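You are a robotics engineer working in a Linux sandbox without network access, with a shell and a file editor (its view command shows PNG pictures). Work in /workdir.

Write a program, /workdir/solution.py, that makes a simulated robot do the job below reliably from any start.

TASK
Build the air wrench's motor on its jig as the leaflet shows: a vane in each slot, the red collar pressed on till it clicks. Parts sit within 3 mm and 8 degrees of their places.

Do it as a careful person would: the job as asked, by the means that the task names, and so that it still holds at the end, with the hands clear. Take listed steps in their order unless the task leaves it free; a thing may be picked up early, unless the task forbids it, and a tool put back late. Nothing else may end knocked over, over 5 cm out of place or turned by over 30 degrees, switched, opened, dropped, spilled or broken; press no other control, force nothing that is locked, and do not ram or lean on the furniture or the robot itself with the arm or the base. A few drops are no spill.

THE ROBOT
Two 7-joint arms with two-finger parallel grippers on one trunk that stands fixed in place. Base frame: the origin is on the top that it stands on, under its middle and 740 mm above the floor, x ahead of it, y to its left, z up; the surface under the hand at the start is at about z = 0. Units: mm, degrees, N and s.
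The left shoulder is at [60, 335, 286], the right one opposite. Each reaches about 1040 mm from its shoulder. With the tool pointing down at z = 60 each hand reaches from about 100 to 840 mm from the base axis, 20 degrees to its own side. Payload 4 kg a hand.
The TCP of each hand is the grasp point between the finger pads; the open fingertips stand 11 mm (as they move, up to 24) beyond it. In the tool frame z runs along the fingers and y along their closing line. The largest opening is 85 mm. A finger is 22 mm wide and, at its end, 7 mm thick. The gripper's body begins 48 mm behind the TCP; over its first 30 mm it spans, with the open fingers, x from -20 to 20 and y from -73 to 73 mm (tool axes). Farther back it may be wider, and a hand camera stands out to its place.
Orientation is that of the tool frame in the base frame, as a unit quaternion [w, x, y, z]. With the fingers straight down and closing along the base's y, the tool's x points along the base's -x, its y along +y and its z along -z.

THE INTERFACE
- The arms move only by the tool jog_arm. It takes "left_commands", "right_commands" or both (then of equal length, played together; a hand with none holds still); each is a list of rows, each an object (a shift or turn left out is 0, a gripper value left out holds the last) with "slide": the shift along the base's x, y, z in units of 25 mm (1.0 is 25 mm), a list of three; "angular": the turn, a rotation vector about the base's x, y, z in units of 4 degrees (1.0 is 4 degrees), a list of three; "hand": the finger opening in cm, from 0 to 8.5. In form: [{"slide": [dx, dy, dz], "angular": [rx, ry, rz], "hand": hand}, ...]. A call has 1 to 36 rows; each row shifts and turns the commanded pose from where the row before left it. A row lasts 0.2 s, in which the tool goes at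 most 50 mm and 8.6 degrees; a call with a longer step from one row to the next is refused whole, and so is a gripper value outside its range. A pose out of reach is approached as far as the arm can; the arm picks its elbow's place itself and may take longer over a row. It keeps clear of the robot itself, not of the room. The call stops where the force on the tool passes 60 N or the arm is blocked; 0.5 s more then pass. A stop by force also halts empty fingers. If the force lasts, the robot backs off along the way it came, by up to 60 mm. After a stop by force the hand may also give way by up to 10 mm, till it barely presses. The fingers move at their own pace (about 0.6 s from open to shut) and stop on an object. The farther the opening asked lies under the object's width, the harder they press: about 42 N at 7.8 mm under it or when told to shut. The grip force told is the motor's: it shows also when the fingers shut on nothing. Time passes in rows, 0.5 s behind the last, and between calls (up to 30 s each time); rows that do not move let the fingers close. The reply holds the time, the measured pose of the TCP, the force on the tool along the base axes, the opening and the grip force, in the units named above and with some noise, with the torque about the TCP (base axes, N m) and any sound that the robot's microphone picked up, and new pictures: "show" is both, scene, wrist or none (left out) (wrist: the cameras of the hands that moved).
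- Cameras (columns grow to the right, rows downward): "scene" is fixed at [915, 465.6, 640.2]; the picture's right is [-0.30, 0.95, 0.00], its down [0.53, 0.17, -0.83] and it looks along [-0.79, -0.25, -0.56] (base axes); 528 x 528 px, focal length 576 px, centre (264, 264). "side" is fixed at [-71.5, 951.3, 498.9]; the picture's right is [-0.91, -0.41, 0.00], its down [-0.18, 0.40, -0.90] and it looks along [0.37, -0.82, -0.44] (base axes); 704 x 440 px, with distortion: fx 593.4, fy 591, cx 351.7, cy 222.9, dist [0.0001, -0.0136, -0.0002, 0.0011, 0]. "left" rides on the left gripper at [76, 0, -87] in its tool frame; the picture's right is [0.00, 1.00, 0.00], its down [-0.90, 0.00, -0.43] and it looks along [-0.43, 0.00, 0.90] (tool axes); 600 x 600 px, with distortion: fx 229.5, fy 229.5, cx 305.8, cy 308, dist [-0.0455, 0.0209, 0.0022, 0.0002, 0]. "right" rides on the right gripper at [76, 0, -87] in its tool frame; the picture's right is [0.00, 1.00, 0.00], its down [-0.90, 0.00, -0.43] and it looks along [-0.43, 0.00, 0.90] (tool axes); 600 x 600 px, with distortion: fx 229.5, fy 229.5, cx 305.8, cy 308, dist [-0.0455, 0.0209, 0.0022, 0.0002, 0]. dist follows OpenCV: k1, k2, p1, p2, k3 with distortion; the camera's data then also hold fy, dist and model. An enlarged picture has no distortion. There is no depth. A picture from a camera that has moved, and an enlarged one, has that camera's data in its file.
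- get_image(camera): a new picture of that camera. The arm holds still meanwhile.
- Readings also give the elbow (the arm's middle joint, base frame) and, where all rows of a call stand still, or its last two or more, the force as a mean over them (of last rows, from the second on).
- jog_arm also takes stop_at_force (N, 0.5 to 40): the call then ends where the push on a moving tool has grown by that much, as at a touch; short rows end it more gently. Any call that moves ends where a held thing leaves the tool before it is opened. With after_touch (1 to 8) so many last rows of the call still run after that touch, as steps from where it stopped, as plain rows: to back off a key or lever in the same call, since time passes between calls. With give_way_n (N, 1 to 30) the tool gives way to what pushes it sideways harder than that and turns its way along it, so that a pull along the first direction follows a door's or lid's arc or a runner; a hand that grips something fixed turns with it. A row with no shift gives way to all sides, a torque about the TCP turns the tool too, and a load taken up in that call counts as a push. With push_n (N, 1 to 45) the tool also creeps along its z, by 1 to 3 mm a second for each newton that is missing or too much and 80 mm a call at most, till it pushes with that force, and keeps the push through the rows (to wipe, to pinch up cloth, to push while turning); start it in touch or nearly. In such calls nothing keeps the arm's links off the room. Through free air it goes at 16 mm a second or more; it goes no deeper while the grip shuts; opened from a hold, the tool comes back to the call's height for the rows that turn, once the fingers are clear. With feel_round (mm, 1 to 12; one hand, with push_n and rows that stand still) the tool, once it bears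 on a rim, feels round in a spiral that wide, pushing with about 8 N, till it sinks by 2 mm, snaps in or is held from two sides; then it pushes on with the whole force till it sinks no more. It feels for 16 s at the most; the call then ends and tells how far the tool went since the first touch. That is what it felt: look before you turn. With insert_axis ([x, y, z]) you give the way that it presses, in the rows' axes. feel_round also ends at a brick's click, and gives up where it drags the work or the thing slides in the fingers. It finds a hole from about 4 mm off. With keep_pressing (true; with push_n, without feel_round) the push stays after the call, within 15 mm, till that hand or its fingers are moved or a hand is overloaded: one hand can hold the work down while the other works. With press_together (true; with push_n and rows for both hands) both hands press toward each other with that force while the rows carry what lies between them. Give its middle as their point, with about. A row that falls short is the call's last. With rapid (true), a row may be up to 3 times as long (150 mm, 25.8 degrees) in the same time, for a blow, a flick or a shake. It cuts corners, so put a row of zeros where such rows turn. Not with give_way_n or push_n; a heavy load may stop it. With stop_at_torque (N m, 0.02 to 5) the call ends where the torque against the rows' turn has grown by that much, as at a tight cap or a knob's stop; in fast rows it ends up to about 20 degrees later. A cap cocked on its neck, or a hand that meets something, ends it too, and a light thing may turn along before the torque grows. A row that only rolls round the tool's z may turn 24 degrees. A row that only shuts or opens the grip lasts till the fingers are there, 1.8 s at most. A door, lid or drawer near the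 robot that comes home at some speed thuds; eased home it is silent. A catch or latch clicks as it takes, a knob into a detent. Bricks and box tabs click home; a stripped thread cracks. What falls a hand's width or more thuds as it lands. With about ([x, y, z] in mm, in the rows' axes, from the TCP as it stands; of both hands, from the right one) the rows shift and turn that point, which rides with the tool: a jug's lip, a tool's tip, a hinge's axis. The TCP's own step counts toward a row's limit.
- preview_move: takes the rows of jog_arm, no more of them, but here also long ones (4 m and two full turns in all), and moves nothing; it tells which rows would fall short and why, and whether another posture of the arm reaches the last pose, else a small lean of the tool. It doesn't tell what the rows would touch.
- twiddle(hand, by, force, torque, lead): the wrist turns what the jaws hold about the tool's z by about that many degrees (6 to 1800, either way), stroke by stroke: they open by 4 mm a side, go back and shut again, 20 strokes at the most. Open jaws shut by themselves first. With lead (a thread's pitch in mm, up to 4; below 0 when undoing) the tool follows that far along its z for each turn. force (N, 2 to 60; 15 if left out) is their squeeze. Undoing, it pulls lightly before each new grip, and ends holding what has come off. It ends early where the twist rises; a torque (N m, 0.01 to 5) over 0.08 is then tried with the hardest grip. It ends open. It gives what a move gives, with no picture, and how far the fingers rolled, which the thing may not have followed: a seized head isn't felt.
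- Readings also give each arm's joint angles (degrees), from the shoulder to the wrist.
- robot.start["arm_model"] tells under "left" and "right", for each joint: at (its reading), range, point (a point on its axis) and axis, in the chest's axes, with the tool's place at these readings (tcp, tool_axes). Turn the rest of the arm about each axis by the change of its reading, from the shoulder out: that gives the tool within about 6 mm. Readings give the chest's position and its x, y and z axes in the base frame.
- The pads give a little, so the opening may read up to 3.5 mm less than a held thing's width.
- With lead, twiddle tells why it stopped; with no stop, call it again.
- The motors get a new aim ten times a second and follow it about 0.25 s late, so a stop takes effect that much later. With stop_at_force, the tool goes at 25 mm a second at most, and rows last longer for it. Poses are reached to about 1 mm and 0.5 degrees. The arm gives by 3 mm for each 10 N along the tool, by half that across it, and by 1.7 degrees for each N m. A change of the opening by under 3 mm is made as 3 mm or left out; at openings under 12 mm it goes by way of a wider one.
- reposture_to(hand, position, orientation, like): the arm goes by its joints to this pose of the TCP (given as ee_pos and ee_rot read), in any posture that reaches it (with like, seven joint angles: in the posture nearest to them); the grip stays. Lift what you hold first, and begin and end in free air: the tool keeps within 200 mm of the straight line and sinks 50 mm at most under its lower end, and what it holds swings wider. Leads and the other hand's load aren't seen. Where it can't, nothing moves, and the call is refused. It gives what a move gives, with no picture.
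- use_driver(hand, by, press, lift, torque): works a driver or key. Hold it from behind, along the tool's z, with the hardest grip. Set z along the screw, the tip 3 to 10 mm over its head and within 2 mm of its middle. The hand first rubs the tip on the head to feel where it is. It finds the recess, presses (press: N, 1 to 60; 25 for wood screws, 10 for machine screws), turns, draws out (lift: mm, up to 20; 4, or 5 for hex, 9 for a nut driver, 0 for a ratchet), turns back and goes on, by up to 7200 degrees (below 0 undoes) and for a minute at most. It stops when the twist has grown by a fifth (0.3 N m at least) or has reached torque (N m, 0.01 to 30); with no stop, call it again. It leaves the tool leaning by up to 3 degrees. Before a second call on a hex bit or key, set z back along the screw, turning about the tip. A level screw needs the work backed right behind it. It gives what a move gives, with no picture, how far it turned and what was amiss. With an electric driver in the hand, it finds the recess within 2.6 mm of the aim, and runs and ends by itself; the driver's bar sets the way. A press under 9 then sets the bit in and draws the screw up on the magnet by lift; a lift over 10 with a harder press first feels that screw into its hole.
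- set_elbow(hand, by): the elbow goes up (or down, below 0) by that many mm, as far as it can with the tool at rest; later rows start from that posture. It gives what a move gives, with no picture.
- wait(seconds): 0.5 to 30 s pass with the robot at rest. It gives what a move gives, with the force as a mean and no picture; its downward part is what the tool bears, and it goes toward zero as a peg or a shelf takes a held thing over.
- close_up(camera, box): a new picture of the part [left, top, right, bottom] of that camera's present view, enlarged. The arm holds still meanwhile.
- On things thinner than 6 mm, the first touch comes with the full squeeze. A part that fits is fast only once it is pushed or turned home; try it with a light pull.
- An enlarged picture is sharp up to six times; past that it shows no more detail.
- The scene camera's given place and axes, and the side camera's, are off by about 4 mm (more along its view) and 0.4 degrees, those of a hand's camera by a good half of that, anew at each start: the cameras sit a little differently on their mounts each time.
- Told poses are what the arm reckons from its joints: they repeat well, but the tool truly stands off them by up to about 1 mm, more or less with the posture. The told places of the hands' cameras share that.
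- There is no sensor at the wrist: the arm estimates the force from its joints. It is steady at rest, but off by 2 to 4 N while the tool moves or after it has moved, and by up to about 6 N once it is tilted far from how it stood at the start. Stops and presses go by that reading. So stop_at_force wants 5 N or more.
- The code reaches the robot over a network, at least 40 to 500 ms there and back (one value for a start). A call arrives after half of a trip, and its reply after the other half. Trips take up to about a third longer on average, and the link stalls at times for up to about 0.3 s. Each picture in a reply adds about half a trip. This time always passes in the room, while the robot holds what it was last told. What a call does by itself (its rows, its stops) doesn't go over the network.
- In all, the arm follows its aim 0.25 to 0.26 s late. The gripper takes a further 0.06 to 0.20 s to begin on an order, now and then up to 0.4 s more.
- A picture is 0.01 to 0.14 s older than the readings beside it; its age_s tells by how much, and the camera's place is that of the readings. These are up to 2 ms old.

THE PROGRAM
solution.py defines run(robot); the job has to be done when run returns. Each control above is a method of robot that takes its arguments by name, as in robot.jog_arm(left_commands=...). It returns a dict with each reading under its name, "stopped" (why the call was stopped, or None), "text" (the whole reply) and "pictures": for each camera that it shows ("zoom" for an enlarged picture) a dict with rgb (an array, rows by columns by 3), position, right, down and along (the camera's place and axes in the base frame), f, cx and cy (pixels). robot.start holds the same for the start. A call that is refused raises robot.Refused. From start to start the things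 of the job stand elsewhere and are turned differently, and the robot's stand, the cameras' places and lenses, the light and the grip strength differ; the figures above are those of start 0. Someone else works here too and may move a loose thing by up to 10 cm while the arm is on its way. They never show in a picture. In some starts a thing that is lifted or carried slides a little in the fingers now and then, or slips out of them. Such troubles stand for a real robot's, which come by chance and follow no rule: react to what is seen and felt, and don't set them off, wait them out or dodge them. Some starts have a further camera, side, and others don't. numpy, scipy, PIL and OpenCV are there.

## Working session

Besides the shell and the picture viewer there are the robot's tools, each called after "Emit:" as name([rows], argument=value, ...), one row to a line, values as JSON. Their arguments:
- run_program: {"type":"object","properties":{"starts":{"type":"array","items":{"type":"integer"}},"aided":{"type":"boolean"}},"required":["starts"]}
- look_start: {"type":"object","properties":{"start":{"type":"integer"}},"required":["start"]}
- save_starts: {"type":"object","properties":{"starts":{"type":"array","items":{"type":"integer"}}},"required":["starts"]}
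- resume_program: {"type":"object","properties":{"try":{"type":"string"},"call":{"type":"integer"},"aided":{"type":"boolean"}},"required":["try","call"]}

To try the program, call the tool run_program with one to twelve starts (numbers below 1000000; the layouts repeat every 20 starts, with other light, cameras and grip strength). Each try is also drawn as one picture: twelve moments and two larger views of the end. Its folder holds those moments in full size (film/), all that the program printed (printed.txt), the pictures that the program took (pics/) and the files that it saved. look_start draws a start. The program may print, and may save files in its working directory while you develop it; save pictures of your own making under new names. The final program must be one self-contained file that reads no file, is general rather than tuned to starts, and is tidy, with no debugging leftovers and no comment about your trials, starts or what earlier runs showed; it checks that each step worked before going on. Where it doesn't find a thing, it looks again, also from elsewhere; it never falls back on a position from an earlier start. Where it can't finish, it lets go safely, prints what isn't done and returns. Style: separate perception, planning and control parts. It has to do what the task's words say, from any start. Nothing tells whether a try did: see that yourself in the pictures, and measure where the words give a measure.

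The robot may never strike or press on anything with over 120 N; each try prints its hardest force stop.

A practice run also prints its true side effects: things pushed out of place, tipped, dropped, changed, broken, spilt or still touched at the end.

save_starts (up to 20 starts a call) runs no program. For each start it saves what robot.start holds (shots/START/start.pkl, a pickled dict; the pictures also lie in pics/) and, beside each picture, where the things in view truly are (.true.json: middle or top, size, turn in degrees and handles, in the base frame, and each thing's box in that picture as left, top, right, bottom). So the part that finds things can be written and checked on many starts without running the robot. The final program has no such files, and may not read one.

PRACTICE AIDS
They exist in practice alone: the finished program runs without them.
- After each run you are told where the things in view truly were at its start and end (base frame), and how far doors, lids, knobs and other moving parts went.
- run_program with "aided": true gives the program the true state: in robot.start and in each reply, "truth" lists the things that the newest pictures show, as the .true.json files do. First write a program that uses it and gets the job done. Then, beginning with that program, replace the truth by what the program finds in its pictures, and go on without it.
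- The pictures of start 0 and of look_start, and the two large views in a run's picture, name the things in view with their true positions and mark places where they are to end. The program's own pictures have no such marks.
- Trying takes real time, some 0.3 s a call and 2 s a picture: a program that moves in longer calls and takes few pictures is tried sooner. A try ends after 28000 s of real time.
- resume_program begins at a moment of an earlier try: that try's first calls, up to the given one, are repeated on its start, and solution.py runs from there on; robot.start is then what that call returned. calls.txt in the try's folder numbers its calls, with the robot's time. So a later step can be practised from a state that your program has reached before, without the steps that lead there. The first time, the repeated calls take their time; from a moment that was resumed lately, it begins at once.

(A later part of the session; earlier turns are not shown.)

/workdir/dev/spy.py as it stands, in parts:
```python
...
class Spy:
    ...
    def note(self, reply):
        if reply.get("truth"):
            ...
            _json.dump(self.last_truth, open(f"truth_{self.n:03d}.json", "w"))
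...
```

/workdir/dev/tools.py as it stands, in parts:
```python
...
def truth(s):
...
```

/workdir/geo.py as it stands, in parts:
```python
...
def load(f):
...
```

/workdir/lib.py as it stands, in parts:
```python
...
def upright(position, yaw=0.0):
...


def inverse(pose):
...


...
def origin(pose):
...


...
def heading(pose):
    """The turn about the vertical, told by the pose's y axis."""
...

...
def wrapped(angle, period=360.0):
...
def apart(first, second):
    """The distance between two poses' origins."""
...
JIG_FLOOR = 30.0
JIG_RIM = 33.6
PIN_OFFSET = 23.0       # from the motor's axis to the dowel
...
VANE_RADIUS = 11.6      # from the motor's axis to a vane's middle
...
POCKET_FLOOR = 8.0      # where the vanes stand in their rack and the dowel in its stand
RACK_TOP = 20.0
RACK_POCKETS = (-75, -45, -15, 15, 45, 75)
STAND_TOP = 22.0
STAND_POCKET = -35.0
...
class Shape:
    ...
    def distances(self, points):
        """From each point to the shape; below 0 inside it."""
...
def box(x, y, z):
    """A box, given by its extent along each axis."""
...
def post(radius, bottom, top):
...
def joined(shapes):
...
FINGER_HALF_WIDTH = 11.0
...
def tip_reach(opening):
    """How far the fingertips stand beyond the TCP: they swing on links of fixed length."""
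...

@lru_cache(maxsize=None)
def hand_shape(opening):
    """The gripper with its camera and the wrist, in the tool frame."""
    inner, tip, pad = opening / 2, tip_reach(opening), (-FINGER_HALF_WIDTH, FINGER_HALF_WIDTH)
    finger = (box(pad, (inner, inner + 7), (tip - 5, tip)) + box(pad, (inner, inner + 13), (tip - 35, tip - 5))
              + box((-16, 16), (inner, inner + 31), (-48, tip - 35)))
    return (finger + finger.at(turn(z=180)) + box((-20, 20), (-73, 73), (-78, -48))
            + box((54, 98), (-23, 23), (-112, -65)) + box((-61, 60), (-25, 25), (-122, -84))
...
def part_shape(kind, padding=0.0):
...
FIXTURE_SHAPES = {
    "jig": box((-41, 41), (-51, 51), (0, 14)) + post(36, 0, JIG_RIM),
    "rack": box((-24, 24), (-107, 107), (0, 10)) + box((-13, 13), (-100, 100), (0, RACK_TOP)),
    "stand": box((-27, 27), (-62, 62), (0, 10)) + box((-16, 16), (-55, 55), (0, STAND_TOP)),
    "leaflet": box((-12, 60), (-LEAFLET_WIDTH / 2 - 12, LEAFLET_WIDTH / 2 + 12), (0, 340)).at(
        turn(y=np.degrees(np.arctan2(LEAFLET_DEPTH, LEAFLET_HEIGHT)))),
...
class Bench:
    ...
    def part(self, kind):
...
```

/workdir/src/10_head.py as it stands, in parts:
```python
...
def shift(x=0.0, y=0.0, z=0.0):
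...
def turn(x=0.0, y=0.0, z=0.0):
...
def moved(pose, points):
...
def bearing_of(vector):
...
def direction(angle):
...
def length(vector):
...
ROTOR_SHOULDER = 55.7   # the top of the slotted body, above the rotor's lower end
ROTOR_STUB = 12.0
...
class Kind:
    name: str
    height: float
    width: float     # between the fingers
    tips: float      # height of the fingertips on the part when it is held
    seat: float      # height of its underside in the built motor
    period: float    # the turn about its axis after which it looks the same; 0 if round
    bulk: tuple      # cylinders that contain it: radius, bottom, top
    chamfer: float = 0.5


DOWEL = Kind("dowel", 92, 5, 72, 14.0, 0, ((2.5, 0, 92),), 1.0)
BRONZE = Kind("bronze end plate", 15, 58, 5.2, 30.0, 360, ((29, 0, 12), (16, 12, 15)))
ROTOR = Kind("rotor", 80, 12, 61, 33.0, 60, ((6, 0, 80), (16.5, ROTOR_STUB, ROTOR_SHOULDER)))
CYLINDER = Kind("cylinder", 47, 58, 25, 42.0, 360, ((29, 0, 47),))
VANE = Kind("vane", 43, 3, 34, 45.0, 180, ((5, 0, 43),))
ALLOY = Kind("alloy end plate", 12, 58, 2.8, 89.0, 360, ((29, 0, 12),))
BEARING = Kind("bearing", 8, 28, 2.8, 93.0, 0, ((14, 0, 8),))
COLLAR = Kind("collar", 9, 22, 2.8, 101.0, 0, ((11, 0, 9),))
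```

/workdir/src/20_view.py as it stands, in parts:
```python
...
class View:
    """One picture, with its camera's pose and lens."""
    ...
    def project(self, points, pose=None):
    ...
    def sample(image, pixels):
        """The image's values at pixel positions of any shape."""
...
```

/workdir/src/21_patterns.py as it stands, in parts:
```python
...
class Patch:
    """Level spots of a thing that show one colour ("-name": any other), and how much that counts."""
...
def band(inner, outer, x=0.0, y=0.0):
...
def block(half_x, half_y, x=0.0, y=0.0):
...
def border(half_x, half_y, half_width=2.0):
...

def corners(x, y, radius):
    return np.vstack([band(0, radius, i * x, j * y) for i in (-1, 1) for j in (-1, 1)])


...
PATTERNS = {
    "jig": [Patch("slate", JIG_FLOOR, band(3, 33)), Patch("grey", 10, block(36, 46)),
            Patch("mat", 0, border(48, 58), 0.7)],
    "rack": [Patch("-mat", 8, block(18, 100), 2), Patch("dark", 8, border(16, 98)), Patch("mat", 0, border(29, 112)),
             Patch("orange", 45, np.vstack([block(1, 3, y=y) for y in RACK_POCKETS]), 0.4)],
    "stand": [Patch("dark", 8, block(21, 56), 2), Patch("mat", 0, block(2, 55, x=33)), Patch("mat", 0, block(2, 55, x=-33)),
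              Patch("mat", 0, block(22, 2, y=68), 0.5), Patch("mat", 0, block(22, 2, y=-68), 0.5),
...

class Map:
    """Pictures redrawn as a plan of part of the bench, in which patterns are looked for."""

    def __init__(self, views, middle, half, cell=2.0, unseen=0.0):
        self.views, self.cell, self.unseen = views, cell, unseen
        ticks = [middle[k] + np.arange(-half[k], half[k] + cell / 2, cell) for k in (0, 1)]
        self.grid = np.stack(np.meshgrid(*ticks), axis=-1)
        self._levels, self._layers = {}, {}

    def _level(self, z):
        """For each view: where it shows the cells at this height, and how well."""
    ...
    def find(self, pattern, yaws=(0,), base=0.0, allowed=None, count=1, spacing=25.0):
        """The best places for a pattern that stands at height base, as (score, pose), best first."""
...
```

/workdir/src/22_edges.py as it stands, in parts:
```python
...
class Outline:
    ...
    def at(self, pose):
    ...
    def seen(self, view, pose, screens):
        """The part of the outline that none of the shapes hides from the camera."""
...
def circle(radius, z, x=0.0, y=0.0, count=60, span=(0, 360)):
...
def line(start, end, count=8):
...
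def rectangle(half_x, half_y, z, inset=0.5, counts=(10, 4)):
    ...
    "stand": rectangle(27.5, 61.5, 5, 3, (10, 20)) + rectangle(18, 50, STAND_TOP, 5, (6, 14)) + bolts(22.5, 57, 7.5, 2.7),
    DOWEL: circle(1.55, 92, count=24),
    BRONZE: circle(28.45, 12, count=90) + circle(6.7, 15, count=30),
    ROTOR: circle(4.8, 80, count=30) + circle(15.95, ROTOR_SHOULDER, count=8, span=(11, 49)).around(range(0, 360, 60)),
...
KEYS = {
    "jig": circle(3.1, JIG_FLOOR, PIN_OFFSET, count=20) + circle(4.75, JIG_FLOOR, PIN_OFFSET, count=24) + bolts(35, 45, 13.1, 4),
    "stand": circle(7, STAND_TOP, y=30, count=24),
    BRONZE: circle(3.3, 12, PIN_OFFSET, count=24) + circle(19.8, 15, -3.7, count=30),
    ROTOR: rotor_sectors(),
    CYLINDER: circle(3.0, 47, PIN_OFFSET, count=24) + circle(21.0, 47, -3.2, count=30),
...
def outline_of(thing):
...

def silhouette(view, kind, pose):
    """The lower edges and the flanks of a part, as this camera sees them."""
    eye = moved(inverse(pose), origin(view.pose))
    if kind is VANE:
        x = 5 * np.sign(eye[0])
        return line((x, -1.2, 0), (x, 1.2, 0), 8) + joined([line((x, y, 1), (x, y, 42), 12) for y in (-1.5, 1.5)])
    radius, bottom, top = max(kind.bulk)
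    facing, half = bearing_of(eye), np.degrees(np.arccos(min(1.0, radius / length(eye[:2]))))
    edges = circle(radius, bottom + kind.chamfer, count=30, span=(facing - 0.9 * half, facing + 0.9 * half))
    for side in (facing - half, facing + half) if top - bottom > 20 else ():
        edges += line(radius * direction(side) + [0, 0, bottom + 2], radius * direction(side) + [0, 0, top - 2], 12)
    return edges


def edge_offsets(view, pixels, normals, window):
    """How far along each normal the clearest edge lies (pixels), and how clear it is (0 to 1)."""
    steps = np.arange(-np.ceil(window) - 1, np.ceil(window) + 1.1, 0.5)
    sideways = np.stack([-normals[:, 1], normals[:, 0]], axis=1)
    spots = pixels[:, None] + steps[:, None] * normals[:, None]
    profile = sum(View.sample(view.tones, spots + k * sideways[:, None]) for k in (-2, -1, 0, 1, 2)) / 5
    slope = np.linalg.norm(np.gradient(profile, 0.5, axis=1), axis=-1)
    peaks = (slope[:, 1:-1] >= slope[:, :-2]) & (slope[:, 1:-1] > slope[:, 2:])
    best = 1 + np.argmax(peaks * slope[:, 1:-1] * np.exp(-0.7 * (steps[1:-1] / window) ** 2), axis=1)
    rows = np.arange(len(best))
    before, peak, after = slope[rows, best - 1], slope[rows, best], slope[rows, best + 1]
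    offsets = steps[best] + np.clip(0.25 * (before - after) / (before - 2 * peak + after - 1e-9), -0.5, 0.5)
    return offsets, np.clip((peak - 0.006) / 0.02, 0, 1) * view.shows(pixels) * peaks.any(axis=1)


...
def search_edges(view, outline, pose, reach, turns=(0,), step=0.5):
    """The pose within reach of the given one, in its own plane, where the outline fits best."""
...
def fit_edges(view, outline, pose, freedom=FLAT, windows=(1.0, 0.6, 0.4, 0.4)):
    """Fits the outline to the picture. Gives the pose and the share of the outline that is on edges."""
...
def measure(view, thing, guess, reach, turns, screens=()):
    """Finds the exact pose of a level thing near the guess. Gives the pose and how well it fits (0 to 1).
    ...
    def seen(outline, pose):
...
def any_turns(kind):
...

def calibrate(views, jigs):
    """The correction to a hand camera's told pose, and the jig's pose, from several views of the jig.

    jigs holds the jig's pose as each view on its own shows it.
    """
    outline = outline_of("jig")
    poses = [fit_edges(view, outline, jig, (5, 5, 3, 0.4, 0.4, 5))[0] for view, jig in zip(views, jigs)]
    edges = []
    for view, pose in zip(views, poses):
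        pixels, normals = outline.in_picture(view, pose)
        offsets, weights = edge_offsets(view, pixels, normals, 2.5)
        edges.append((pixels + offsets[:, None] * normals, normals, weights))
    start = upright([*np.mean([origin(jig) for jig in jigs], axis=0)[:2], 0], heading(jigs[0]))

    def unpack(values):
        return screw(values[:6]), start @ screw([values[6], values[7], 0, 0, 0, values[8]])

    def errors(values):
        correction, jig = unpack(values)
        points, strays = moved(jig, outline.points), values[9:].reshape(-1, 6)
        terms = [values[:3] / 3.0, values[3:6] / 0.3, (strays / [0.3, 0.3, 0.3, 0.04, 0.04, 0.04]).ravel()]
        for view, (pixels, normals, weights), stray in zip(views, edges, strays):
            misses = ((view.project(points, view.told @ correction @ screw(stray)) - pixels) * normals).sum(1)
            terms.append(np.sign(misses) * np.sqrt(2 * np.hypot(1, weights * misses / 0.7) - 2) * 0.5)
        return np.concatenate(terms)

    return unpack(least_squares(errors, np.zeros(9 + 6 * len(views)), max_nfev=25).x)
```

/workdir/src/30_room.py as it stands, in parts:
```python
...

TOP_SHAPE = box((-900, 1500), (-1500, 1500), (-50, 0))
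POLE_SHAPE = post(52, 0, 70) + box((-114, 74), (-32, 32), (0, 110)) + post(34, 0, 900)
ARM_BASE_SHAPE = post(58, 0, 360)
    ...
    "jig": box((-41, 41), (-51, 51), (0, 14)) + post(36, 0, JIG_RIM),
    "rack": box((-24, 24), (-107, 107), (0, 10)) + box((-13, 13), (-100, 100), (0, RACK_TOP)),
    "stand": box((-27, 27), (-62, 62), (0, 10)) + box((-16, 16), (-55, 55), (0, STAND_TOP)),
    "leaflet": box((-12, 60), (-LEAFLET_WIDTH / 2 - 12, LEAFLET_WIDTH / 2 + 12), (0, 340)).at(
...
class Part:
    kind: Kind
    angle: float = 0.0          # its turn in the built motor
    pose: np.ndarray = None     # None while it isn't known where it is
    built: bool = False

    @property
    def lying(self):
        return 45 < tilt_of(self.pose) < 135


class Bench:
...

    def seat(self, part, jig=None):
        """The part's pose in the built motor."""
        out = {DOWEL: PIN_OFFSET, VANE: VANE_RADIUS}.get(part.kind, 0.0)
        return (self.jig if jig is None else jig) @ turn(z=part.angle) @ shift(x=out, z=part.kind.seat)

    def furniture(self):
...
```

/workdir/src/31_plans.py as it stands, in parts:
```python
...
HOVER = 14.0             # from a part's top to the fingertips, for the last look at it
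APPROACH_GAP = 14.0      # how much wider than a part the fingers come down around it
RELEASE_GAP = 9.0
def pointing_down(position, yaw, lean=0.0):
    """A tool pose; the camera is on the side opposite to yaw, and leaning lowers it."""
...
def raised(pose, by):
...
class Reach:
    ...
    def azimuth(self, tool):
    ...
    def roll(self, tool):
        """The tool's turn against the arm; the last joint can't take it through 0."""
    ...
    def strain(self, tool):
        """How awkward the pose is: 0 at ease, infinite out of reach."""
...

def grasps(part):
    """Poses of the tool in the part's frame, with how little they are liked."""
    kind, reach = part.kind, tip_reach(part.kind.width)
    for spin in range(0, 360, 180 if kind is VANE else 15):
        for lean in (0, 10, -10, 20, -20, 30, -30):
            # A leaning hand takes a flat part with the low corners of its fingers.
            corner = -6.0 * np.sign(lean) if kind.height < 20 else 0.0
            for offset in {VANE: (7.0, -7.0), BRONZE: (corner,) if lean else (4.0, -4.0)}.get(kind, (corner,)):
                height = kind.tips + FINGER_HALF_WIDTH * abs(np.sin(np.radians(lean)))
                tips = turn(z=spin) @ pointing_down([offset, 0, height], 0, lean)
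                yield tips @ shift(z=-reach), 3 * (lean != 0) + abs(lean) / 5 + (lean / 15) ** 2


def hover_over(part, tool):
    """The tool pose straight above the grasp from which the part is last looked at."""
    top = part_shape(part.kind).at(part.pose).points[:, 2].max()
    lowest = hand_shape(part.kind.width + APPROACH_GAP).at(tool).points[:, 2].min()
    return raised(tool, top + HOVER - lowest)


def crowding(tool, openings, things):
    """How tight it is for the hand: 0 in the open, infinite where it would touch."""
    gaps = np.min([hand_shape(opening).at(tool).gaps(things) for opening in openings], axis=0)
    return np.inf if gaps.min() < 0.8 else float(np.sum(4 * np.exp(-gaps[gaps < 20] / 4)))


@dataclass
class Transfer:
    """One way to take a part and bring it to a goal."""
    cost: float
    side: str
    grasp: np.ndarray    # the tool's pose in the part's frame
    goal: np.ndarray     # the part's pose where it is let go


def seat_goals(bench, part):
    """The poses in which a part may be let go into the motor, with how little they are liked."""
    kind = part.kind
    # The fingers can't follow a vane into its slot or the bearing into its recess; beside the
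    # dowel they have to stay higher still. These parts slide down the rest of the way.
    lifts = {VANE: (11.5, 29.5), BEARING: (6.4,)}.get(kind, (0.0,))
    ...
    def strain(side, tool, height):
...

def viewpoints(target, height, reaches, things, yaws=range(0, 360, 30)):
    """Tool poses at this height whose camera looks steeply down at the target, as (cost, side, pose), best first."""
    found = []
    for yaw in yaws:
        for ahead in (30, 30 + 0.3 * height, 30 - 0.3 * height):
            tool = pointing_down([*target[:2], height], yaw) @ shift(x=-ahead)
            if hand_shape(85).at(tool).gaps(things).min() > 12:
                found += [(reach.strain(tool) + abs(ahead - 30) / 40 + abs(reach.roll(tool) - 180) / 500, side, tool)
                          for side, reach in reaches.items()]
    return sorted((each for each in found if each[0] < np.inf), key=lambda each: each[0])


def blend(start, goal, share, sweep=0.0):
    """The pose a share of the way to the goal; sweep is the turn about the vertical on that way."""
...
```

```bash
cd /workdir
cat > /tmp/s.py <<'EOF'
import sys; sys.path.insert(0,'/workdir/dev')
from tools import *
import pickle
for s in range(20):
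    st=pickle.load(open(f'/workdir/shots/{s}/start.pkl','rb')); T,jig=truth(s); L=T['leaflet']
    print(s,st['left_ee_pos'],st['right_ee_pos'],np.round([st['left_joint angles'][6],st['right_joint angles'][6]]),'jig',origin(jig)[:2],round(heading(jig)),'leaf',origin(inverse(jig)@upright(L['centre']))[:2].round(),'side' in st['pictures'],[ (k,origin(inverse(jig)@upright(v['centre']))[:2].round()) for k,v in T.items() if k not in('leaflet','long dowel','bronze end plate','slotted rotor','motor cylinder','alloy end plate','rotor bearing','snap collar','fibre vane')])
EOF
python3 /tmp/s.py; ls runs/002_start16/pics runs/005_start13/pics runs/007_start3/pics | grep -v json | tr '\n' ' '
```

```text
0 [395.4, 486.5, 300.8] [372.4, 47.5, 248.9] [-150.  130.] jig [295. 260.] 0 leaf [280. -11.] True []
1 [502.2, 419.3, 307.7] [372.3, -52.8, 294.6] [-154.  136.] jig [295. 160.] 0 leaf [296. -26.] True []
2 [541.0, 450.9, 248.8] [450.9, -92.9, 265.0] [-148.  138.] jig [295. 160.] 0 leaf [287.  78.] True [('tool oil tin', array([ 362., -560.]))]
3 [448.6, 101.6, 285.4] [465.1, -281.2, 262.0] [140. 132.] jig [245.  10.] 0 leaf [288. -11.] True [('tool oil tin', array([ 362., -560.]))]
4 [477.7, 258.9, 315.0] [447.9, -105.4, 308.5] [150. 139.] jig [195. 110.] 0 leaf [305.   2.] True [('tool oil tin', array([ 362., -560.]))]
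5 [445.7, 115.7, 267.7] [455.1, -297.8, 266.2] [138. 133.] jig [245.  10.] 0 leaf [287.  88.] True [('tool oil tin', array([ 362., -560.]))]
6 [537.9, 76.9, 355.4] [372.9, -268.6, 330.6] [145. 130.] jig [245.  10.] 0 leaf [277.  39.] True []
7 [478.5, 443.5, 269.9] [376.3, -3.9, 281.9] [-143.  134.] jig [295. 160.] 0 leaf [294. -22.] True []
8 [428.0, 458.5, 323.5] [375.4, 19.6, 276.8] [-150.  132.] jig [295. 260.] 0 leaf [239.  82.] True []
9 [451.6, 85.8, 283.2] [455.8, -296.0, 322.4] [139. 143.] jig [245.  10.] 0 leaf [305.  13.] True [('tool oil tin', array([ 362., -560.]))]
10 [418.2, 467.2, 337.9] [376.5, -4.5, 347.9] [-151.  134.] jig [295. 160.] 0 leaf [279. -32.] True []
11 [391.2, 241.3, 326.6] [446.6, -110.0, 275.8] [141. 138.] jig [295. 160.] 0 leaf [290.  14.] True [('tool oil tin', array([ 362., -560.]))]
12 [539.0, -68.5, 289.6] [469.9, -487.6, 300.1] [ 141. -142.] jig [ 307.57 -173.56] 45 leaf [303. -14.] True []
13 [418.7, 467.2, 285.8] [376.0, 11.9, 285.0] [-153.  133.] jig [295. 160.] 0 leaf [288. -97.] True []
14 [376.1, 14.0, 259.3] [503.5, -395.5, 329.8] [ 132. -147.] jig [245.  10.] 0 leaf [287. -91.] True [('tool oil tin', array([ 362., -560.]))]
15 [368.9, 73.2, 329.5] [445.2, -311.9, 303.7] [136. 137.] jig [245.  10.] 0 leaf [230. 127.] True [('tool oil tin', array([ 362., -560.]))]
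16 [446.1, 114.1, 247.2] [450.3, -305.1, 319.9] [138. 139.] jig [245.  10.] 0 leaf [255.  32.] True [('tool oil tin', array([ 362., -560.]))]
17 [451.7, 87.4, 269.8] [454.9, -297.9, 260.2] [138. 132.] jig [245.  10.] 0 leaf [266.  48.] True [('tool oil tin', array([ 362., -560.]))]
18 [441.4, 516.8, 324.3] [374.1, 34.5, 350.8] [-142.  131.] jig [295. 160.] 0 leaf [290.  66.] True []
19 [535.5, 91.6, 247.9] [440.9, -429.8, 298.4] [ 141. -151.] jig [245.  10.] 0 leaf [ 295. -117.] True [('tool oil tin', array([ 362., -560.]))]
runs/002_start16/pics: 000_left.png 000_right.png 000_scene.png 000_side.png 001_zoom.png 002_zoom.png 003_zoom.png 004_zoom.png 005_zoom.png 006_zoom.png 007_zoom.png 008_zoom.png 009_zoom.png 010_zoom.png  runs/005_start13/pics: 000_left.png 000_right.png 000_scene.png 000_side.png 001_zoom.png 002_zoom.png  runs/007_start3/pics: 000_left.png 000_right.png 000_scene.png 000_side.png 004_left.png 005_zoom.png 007_zoom.png 010_zoom.png 012_zoom.png 016_right.png 017_zoom.png 020_zoom.png 022_zoom.png 025_zoom.png 031_zoom.png 034_zoom.png 
```

```bash
cd /workdir && python3 - <<'EOF'
import re
def sub(f,a,b,n=1):
    s=open(f).read(); assert a in s,(f,a); open(f,'w').write(s.replace(a,b,n))

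# ---- geometry
sub('src/10_head.py','''    bulk: tuple      # cylinders that contain it: radius, bottom, top
    chamfer: float = 0.5
''','''    bulk: tuple      # cylinders that contain it: radius, bottom, top
    colour: str
    chamfer: float = 0.5

    @property
    def top(self):
        """The height of its top in the built motor."""
        return self.seat + self.height

    @property
    def lying(self):
        """Its pose when it lies on its side with its top toward x and its thickest length at the origin."""
        radius, bottom, top = max(self.bulk)
        if self is VANE:
            return shift(z=self.width / 2) @ turn(y=90) @ turn(z=90) @ shift(z=-self.height / 2)
        return shift(z=radius) @ turn(y=90) @ shift(z=-(bottom + top) / 2)
''')
s=open('src/10_head.py').read()
s=s[:s.index('DOWEL = Kind(')]+'''DOWEL = Kind("dowel", 92, 5, 72, 14.0, 0, ((2.5, 0, 92),), "grey", 1.0)
BRONZE = Kind("bronze end plate", 15, 58, 5.2, 30.0, 360, ((29, 0, 12), (16, 12, 15)), "orange")
ROTOR = Kind("rotor", 80, 12, 61, 33.0, 60, ((6, 0, 80), (16.5, ROTOR_STUB, ROTOR_SHOULDER)), "grey", 1.0)
CYLINDER = Kind("cylinder", 47, 58, 25, 42.0, 360, ((29, 0, 47),), "dark")
VANE = Kind("vane", 43, 3, 34, 45.0, 180, ((5, 0, 43),), "orange")
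ALLOY = Kind("alloy end plate", 12, 58, 2.8, 89.0, 360, ((29, 0, 12),), "bright")
BEARING = Kind("bearing", 8, 28, 2.8, 93.0, 0, ((14, 0, 8),), "blue")
COLLAR = Kind("collar", 9, 22, 2.8, 101.0, 0, ((11, 0, 9),), "red")
'''
open('src/10_head.py','w').write(s)

# ---- patterns
sub('src/21_patterns.py','''def corners(x, y, radius):
    return np.vstack([band(0, radius, i * x, j * y) for i in (-1, 1) for j in (-1, 1)])
''','''@lru_cache(maxsize=None)
def lying_pattern(kind):
    spots = np.stack(np.meshgrid(np.arange(-60, 61.0), np.arange(-40, 41.0)), axis=-1).reshape(-1, 2)
    z = kind.lying[2, 3]
    away = part_shape(kind).at(kind.lying).distances(np.column_stack([spots, np.full(len(spots), z)]))
    return [Patch(kind.colour, z, spots[away < -0.4], 2), Patch("mat", z, spots[(away > 4) & (away < 9)], 2)]
''')
sub('src/21_patterns.py','''    "rack": [Patch("-mat", 8, block(18, 100), 2), Patch("dark", 8, border(16, 98)), Patch("mat", 0, border(29, 112)),''',
'''    "rack": [Patch("-mat", 8, block(19, 97), 2), Patch("dark", 8, border(17, 95)), Patch("mat", 0, border(29, 107)),''')
sub('src/21_patterns.py','''    "stand": [Patch("dark", 8, block(21, 56), 2), Patch("mat", 0, block(2, 55, x=33)), Patch("mat", 0, block(2, 55, x=-33)),''',
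'''    "stand": [Patch("dark", 8, block(25, 58), 2), Patch("mat", 0, block(2, 55, x=35)), Patch("mat", 0, block(2, 55, x=-35)),''')
sub('src/21_patterns.py','''

class Map:''','''

def likeness(view, pattern, pose):
    """How well the colours around the pose agree with the pattern (0 to 1)."""
    score = 1.0
    for patch in pattern:
        pixels = view.project(moved(pose, np.column_stack([patch.spots, np.full(len(patch.spots), patch.z)])))
        share = View.sample(view.colours[patch.colour.lstrip("-")], pixels).mean()
        score *= float(np.clip(1 - share if patch.colour[0] == "-" else share, 0, 1)) ** patch.weight
    return score


class Map:''')

# ---- edges
s=open('src/22_edges.py').read()
a=s.index('def silhouette('); b=s.index('def edge_offsets(')
s=s[:a]+'''def silhouette(view, kind, pose):
    """The lower edges and the flanks of a part, as this camera sees them."""
    eye = moved(inverse(pose), origin(view.pose))
    if kind is VANE:
        x = 5 * np.sign(eye[0])
        return line((x, -1.2, 0), (x, 1.2, 0), 8) + joined([line((x, y, 1), (x, y, 42), 12) for y in (-1.5, 1.5)])
    edges = []
    for radius, bottom, top in kind.bulk if kind is ROTOR else kind.bulk[:1]:
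        facing, half = bearing_of(eye), np.degrees(np.arccos(min(1.0, radius / length(eye[:2]))))
        edges.append(circle(radius, bottom + kind.chamfer, count=30 if radius > 8 else 14,
                            span=(facing - 0.9 * half, facing + 0.9 * half)))
        for side in (facing - half, facing + half) if top - bottom > 20 else ():
            edges.append(line(radius * direction(side) + [0, 0, bottom + 2], radius * direction(side) + [0, 0, top - 2], 16))
    return joined(edges)


'''+s[b:]
s=s.replace('''    DOWEL: circle(1.55, 92, count=24),
''','''    "shaft": circle(4.8, ROTOR.height, count=40),
    DOWEL: circle(1.55, 92, count=24),
''')
a=s.index('def calibrate(')
s=s[:a]+'''def measure_lying(view, kind, guess, reach):
    """Like measure, for a part that lies on its side; the guess is a level pose under its thickest length."""
    found = []
    for flip in (0, 180) if kind is ROTOR else (0,):
        frame = guess @ turn(z=flip)
        for finely in (False, True):
            pose = frame @ kind.lying
            if kind is VANE:
                outline = rectangle(kind.height / 2, 5, kind.width, 1, (16, 6))
            else:
                tops = joined([circle(radius, top - kind.chamfer, count=24) for radius, _, top in kind.bulk])
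                outline = (silhouette(view, kind, pose) + tops).seen(view, pose, [part_shape(kind).at(pose)]).at(kind.lying)
            if not finely:
                frame = search_edges(view, outline, frame, reach, np.arange(-12, 13, 1.5), max(0.5, reach / 12))
            frame, fit = fit_edges(view, outline, frame)
        found.append((frame @ kind.lying, fit))
    return max(found, key=lambda each: each[1])


def measure_built(view, kind, seat, screens):
    """The pose of a part that should be at its seat but may stand proud or tilted, and how well it fits."""
    outline = outline_of(kind).seen(view, seat, screens)
    found = []
    for lift in (0, 3, 6, 10):
        pose = search_edges(view, outline, seat @ shift(z=lift), 1.5)
        found.append(fit_edges(view, outline, pose, (1, 1, 3, 2, 2, 3 if kind in KEYS else 0)))
    return max(found, key=lambda each: each[1] - 0.005 * each[0][2, 3])


'''+s[a:]
open('src/22_edges.py','w').write(s)
EOF
cat > src/23_finding.py <<'EOF'


# ======================================================================================
# Perception: from hunches in a wide picture to things recognised in an enlarged one
# ======================================================================================

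GOOD_FIT = 0.5
TOPPLING = (DOWEL, ROTOR, CYLINDER, VANE)
EITHER_WAY = np.r_[-9:10:1.5, 171:190:1.5]


@dataclass
class Hunch:
    """A place where the colours suggest a thing: a fixture's name or a kind of part."""
    thing: object
    pose: np.ndarray
    lying: bool = False
    score: float = 0.0

    @property
    def pattern(self):
        return lying_pattern(self.thing) if self.lying else PATTERNS[self.thing]

    @property
    def shape(self):
        if self.thing in FIXTURE_SHAPES:
            return FIXTURE_SHAPES[self.thing].at(self.pose)
        return part_shape(self.thing).at(self.pose @ self.thing.lying if self.lying else self.pose)


def hunches(plan, thing, known, square_to=None):
    """The likeliest places for the thing on a map, clear of the known shapes, best first.

    A fixture stands square to the heading square_to, if that is given.
    """
    def allowed(grid):
        coarse = grid[::4, ::4]
        points = np.column_stack([coarse.reshape(-1, 2), np.full(coarse[..., 0].size, 9.0)])
        free = np.min([shape.distances(points) for shape in known], axis=0).reshape(coarse.shape[:2]) > 3
        return np.repeat(np.repeat(free, 4, axis=0), 4, axis=1)[:grid.shape[0], :grid.shape[1]]

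    postures = []
    if thing in FIXTURE_SHAPES:
        postures.append((False, range(0, 180, 5) if square_to is None else (square_to, square_to + 90)))
    elif thing not in (DOWEL, VANE):
        postures.append((False, (0,)))
    if thing in TOPPLING:
        postures.append((True, range(0, 360 if thing is ROTOR else 180, 15 if thing in (ROTOR, CYLINDER) else 6)))
    found = [Hunch(thing, pose, lying, score) for lying, yaws in postures
             for score, pose in plan.find(Hunch(thing, None, lying).pattern, yaws, allowed=allowed, count=2, spacing=40)]
    return sorted(found, key=lambda hunch: -hunch.score)


def recognise(view, hunch, screens=()):
    """The thing's exact pose if the enlarged picture bears the hunch out, else None."""
    thing = hunch.thing
    if hunch.lying:
        pose, fit = measure_lying(view, thing, hunch.pose, 10)
        level = pose @ inverse(thing.lying)
    else:
        pose, fit = measure(view, thing, hunch.pose, 10, EITHER_WAY if thing in FIXTURE_SHAPES else any_turns(thing), screens)
        level = pose
    colours = likeness(view, hunch.pattern, level)
    note("recognise", getattr(thing, "name", thing), hunch.lying, round(hunch.score, 3), origin(hunch.pose), origin(pose), round(heading(level)), "fit", round(fit, 2), "colours", round(colours, 3))
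    return pose if fit > GOOD_FIT and colours > 0.05 else None
EOF
grep -n "def hide" -A8 src/20_view.py
```

```text
48:    def hide(self, solids):
49-        """Marks as hidden what lies behind these convex solids, each given by points."""
50-        for points in solids:
51-            points = points[(points - origin(self.pose)) @ self.pose[:3, 2] > 10]
52-            if len(points) > 2:
53-                corners = np.clip(self.project(points), -3000, 3000).astype(np.int32)
54-                cv2.fillConvexPoly(self.open, cv2.convexHull(corners), 0.0)
55-
56-    def pixels_per_mm(self, point):
```

```bash
cd /workdir && python3 - <<'EOF'
def sub(f,a,b,n=1):
    s=open(f).read(); assert a in s,(f,a); open(f,'w').write(s.replace(a,b,n))
sub('src/30_room.py','TOP_SHAPE = box((-900, 1500), (-1500, 1500), (-50, 0))\n','')
sub('src/30_room.py','''    "rack": box((-24, 24), (-107, 107), (0, 10)) + box((-13, 13), (-100, 100), (0, RACK_TOP)),
    "stand": box((-27, 27), (-62, 62), (0, 10)) + box((-16, 16), (-55, 55), (0, STAND_TOP)),''',
'''    "rack": box((-23, 23), (-101, 101), (0, 10)) + box((-13, 13), (-91, 91), (0, RACK_TOP)),
    "stand": box((-29, 29), (-63, 63), (0, 10)) + box((-19, 19), (-51, 51), (0, STAND_TOP)),''')
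sub('src/30_room.py','''    pose: np.ndarray = None     # None while it isn't known where it is
''','''    pose: np.ndarray = None     # None while it isn't known where it is
    pocket: np.ndarray = None   # where it stands in its rack or stand, if it has one
''')
sub('src/30_room.py','''    def seat(self, part, jig=None):
        """The part's pose in the built motor."""
        out = {DOWEL: PIN_OFFSET, VANE: VANE_RADIUS}.get(part.kind, 0.0)
        return (self.jig if jig is None else jig) @ turn(z=part.angle) @ shift(x=out, z=part.kind.seat)
''','''    def seat(self, part):
        """The part's pose in the built motor."""
        out = {DOWEL: PIN_OFFSET, VANE: VANE_RADIUS}.get(part.kind, 0.0)
        return self.jig @ turn(z=part.angle) @ shift(x=out, z=part.kind.seat)

    def enter(self, thing, pose):
        """Notes where a thing has been found."""
        if thing not in FIXTURE_SHAPES:
            next(part for part in self.parts if part.kind is thing and part.pose is None).pose = pose
            return
        self.fixtures[thing] = pose
        kind, pockets = {"rack": (VANE, RACK_POCKETS), "stand": (DOWEL, (STAND_POCKET,))}.get(thing, (None, ()))
        for part, y in zip([part for part in self.parts if part.kind is kind], pockets):
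            part.pose = part.pocket = pose @ shift(y=y, z=POCKET_FLOOR) @ turn(z=90)

    def motor(self, without=None):
        """The shapes of the parts that are built in and stick out."""
        return [part_shape(part.kind).at(self.seat(part)) for part in self.parts
                if part.built and part is not without and part.kind is not VANE]
''')

s=open('src/31_plans.py').read()
a=s.index('def grasps('); b=s.index('def viewpoints(')
s=s[:a]+'''def grasps(part):
    """Poses of the tool in the part's frame, with how little they are liked."""
    kind = part.kind
    if part.lying:
        yield from lying_grasps(kind)
        return
    for spin in range(0, 360, 180 if kind is VANE else 15):
        for lean in (0, 10, -10, 20, -20, 30, -30):
            # A leaning hand takes a flat part with the low corners of its fingers.
            corner = -6.0 * np.sign(lean) if kind.height < 20 else 0.0
            for offset in {VANE: (7.0, -7.0), BRONZE: (corner,) if lean else (4.0, -4.0)}.get(kind, (corner,)):
                height = kind.tips + FINGER_HALF_WIDTH * abs(np.sin(np.radians(lean)))
                tips = turn(z=spin) @ pointing_down([offset, 0, height], 0, lean)
                yield tips @ shift(z=-tip_reach(kind.width)), 4 * (lean != 0) + abs(lean) / 5 + (lean / 15) ** 2


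def lying_grasps(kind):
    """The hand leans toward the part's top, so that it can stand it up by leaning as far the other way."""
    for lean in (45, 35, 55):
        sin, cos = np.sin(np.radians(lean)), np.cos(np.radians(lean))
        depth = min(12.0, (kind.lying[2, 3] - 1.5 - FINGER_HALF_WIDTH * sin) / cos)
        tool = pointing_down([0, 0, kind.lying[2, 3]], 0, -lean)
        yield inverse(kind.lying) @ tool @ shift(z=depth - tip_reach(grip_width(kind, True))), abs(lean - 45) / 5


def grip_width(kind, lying):
    return 2 * max(kind.bulk)[0] if lying else kind.width


def hover_over(part, tool):
    """The tool pose straight above the grasp from which the part is last looked at."""
    top = part_shape(part.kind).at(part.pose).points[:, 2].max()
    lowest = hand_shape(grip_width(part.kind, part.lying) + APPROACH_GAP).at(tool).points[:, 2].min()
    return raised(tool, top + HOVER - lowest)


def crowding(tool, openings, things):
    """How tight it is for the hand: 0 in the open, infinite where it would touch."""
    hands = [hand_shape(opening).at(tool) for opening in openings]
    if min(hand.points[:, 2].min() for hand in hands) < 0.5:
        return np.inf
    gaps = np.min([hand.gaps(things) for hand in hands], axis=0)
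    return np.inf if gaps.min() < 0.8 else float(np.sum(4 * np.exp(-gaps[gaps < 20] / 4)))


def effort(reach, tool):
    """The strain of the pose and of the way up from it."""
    return max(reach.strain(tool), reach.strain(raised(tool, 70)))


@dataclass
class Transfer:
    """One way to take a part and bring it to a goal."""
    cost: float
    side: str
    grasp: np.ndarray    # the tool's pose in the part's frame
    goal: np.ndarray     # the part's pose where it is let go


def seat_goals(bench, part):
    """The poses in which a part may be let go into the motor, with how little they are liked."""
    kind = part.kind
    # The fingers can't follow a vane into its slot or the bearing into its recess; beside the
    # dowel they have to stay higher still. These parts slide down the rest of the way.
    lifts = {VANE: (11.5, 14.5, 18, 29.5, 33), BEARING: (6.4, 8, 10)}.get(kind, (0.0, 2.5))
    return [(raised(bench.seat(part) @ turn(z=spin), lift), lift - lifts[0] if kind is VANE else 5 * (lift - lifts[0]))
            for spin in np.arange(0, 360, kind.period or 15) for lift in lifts]


def resting_goals(bench, part, reaches):
    """Poses in which a part may be put down to be taken anew, turned about as it will be built in."""
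    if part.pocket is not None:
        return [(part.pocket @ turn(z=spin), 0.0) for spin in np.arange(0, 360, part.kind.period or 30)]
    things, spots = bench.things(without=part), []
    for x in range(-160, 161, 40):
        for y in range(-280, 281, 40):
            spot = bench.jig @ shift(x, y)
            room = post(35, 0, 60).at(spot).gaps(things, far=60).min()
            ease = min(reach.strain(pointing_down([*origin(spot)[:2], 40], reach.azimuth(spot) + 180)) for reach in reaches.values())
            if room > 20 and ease < 1:
                spots.append(((60 - room) / 8 + np.hypot(x, y) / 200 + 3 * ease, spot))
    goals = []
    for dislike, spot in sorted(spots, key=lambda each: each[0]):
        if len(goals) < 72 and all(apart(spot, goal) > 70 for goal, _ in goals):
            goals += [(spot @ turn(z=spin), dislike + (abs(spin) / 15 if part.kind.period == 360 else 0.0))
                      for spin in range(-180, 180, 30)]
    return goals


def transfers(bench, part, goals, reaches, busy_side=None, held=None):
    """The ways to bring the part to one of the goals in one go, best first.

    For a part that is in the fingers already, held is its pose in the tool frame and the opening.
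    """
    things, found, known = bench.things(without=part), [], {}
    width = round(held[1]) if held else grip_width(part.kind, part.lying)

    def placing(tool):
        key = (np.round(tool, 1) + 0.0).tobytes()
        if key not in known:
            efforts = {side: effort(reach, tool) for side, reach in reaches.items()}
            tight = crowding(tool, (width, width + RELEASE_GAP), things) if min(efforts.values()) < np.inf else 0
            known[key] = {side: each + tight for side, each in efforts.items()}
        return known[key]

    for grasp, dislike in [(inverse(held[0]), 0.0)] if held else grasps(part):
        pick = part.pose @ grasp
        efforts = {side: 0.0 if held else effort(reach, pick) for side, reach in reaches.items()}
        if min(efforts.values()) == np.inf:
            continue
        dislike += 0.0 if held else crowding(pick, (width, width + APPROACH_GAP), things)
        for goal, goal_dislike in goals if dislike < np.inf else ():
            place = goal @ grasp
            # A slot is best seen from outside.
            behind = part.kind is VANE and place[:2, 0] @ (origin(goal) - origin(bench.jig))[:2] < 0
            for side, reach in reaches.items():
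                cost = (dislike + goal_dislike + efforts[side] + placing(place)[side] + 3 * behind
                        + abs(reach.roll(place) - reach.roll(pick)) / (60 if held else 200) + 2.0 * (side != busy_side))
                if cost < np.inf:
                    found.append(Transfer(cost, side, grasp, goal))
    return sorted(found, key=lambda transfer: transfer.cost)


def lookout(bench, arm_reach, kind, goal, held):
    """The tool pose from which the camera sees, past the part in the fingers, what it has to meet."""
    built = max([JIG_RIM] + [part.kind.top for part in bench.parts if part.built])
    tool = raised(goal, built + 9 - goal[2, 3]) @ inverse(held)
    away = -direction(bearing_of(tool[:3, 0]))
    for back in np.array([1.0, 0.6, 0.3]) * (62 if kind.width > 40 else 40):
        if arm_reach.strain(shift(*(back * away)) @ tool) < arm_reach.strain(tool) + 3:
            return shift(*(back * away)) @ tool
    return tool


# What each kind of part has to meet on its way in.
MARKS = {DOWEL: ("jig",), BRONZE: ("jig", DOWEL), ROTOR: (BRONZE,), CYLINDER: (BRONZE, ROTOR, DOWEL), VANE: (ROTOR,),
         ALLOY: ("shaft", DOWEL), BEARING: ("shaft", ALLOY), COLLAR: ("shaft",)}


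def gates(bench, part, goal, marks):
    """The narrow places on the way in, each as the pose in which the part's underside passes it.

    marks holds the poses of what the part has to meet, as they were just measured.
    """
    def at(pose, z, yaw=heading(goal)):
        return upright([*origin(pose)[:2], z], yaw)

    def over_dowel(yaw):
        return at(marks[DOWEL], DOWEL.top, yaw) @ shift(x=-PIN_OFFSET)

    kind = part.kind
    shoulder = ROTOR.seat + ROTOR_SHOULDER
    if kind is DOWEL:
        return [at(marks["jig"] @ shift(x=PIN_OFFSET), JIG_FLOOR)]
    if kind is BRONZE:
        return [over_dowel(heading(marks["jig"])), at(marks["jig"], JIG_RIM, heading(marks["jig"]))]
    if kind is ROTOR:
        return [at(marks[BRONZE], BRONZE.top)]
    if kind is CYLINDER:
        # The bore is off centre: on the dowel's side it only just clears the rotor.
        yaw = heading(marks[BRONZE])
        return [over_dowel(yaw), at(marks[ROTOR], shoulder, yaw) @ shift(x=0.7), at(marks[BRONZE], BRONZE.top, yaw)]
    if kind is VANE:
        wanted = heading(bench.jig) + part.angle
        slot = wrapped(heading(marks[ROTOR]) - wanted, ROTOR.period)
        room = 0.3 if abs(part.angle) < 60 else 1.0
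        # Once it is in, the vane takes the rotor round to where the leaflet has it.
        return [at(at(marks[ROTOR], 0, wanted + off) @ shift(x=VANE_RADIUS + room), z, heading(goal) + off)
                for off, z in ((slot, shoulder), (0.0, shoulder - 14))]
    if kind is ALLOY:
        yaw = bearing_of(origin(marks[DOWEL]) - origin(marks["shaft"]))
        between = blend(at(marks["shaft"], DOWEL.top, yaw), over_dowel(yaw), 0.5)
        return [at(blend(at(marks["shaft"], 0, yaw), between, 0.5), ROTOR.top, yaw), between]
    if kind is BEARING:
        return [at(marks["shaft"], ROTOR.top), at(blend(marks["shaft"], marks[ALLOY], 0.7), ALLOY.top)]
    return [at(marks["shaft"], ROTOR.top)]


def pressing_poses(bench, part, top, opening, reach):
    """Tool poses whose fingertips rest on this point of a built part, best first."""
    things, found = bench.things(without=part), []
    for yaw in range(0, 360, 15):
        tool = pointing_down(top + [0, 0, tip_reach(opening)], yaw)
        near_dowel = 0.0 if part.kind is DOWEL else crowding(raised(tool, 2), (opening,), things[:0] + [
            part_shape(DOWEL).at(bench.seat(bench.part(DOWEL)))])
        found.append((effort(reach, tool) + near_dowel, tool))
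    return [tool for cost, tool in sorted(found, key=lambda each: each[0]) if cost < np.inf]


'''+s[b:]
open('src/31_plans.py','w').write(s)
EOF
```

```text
(no output)
```

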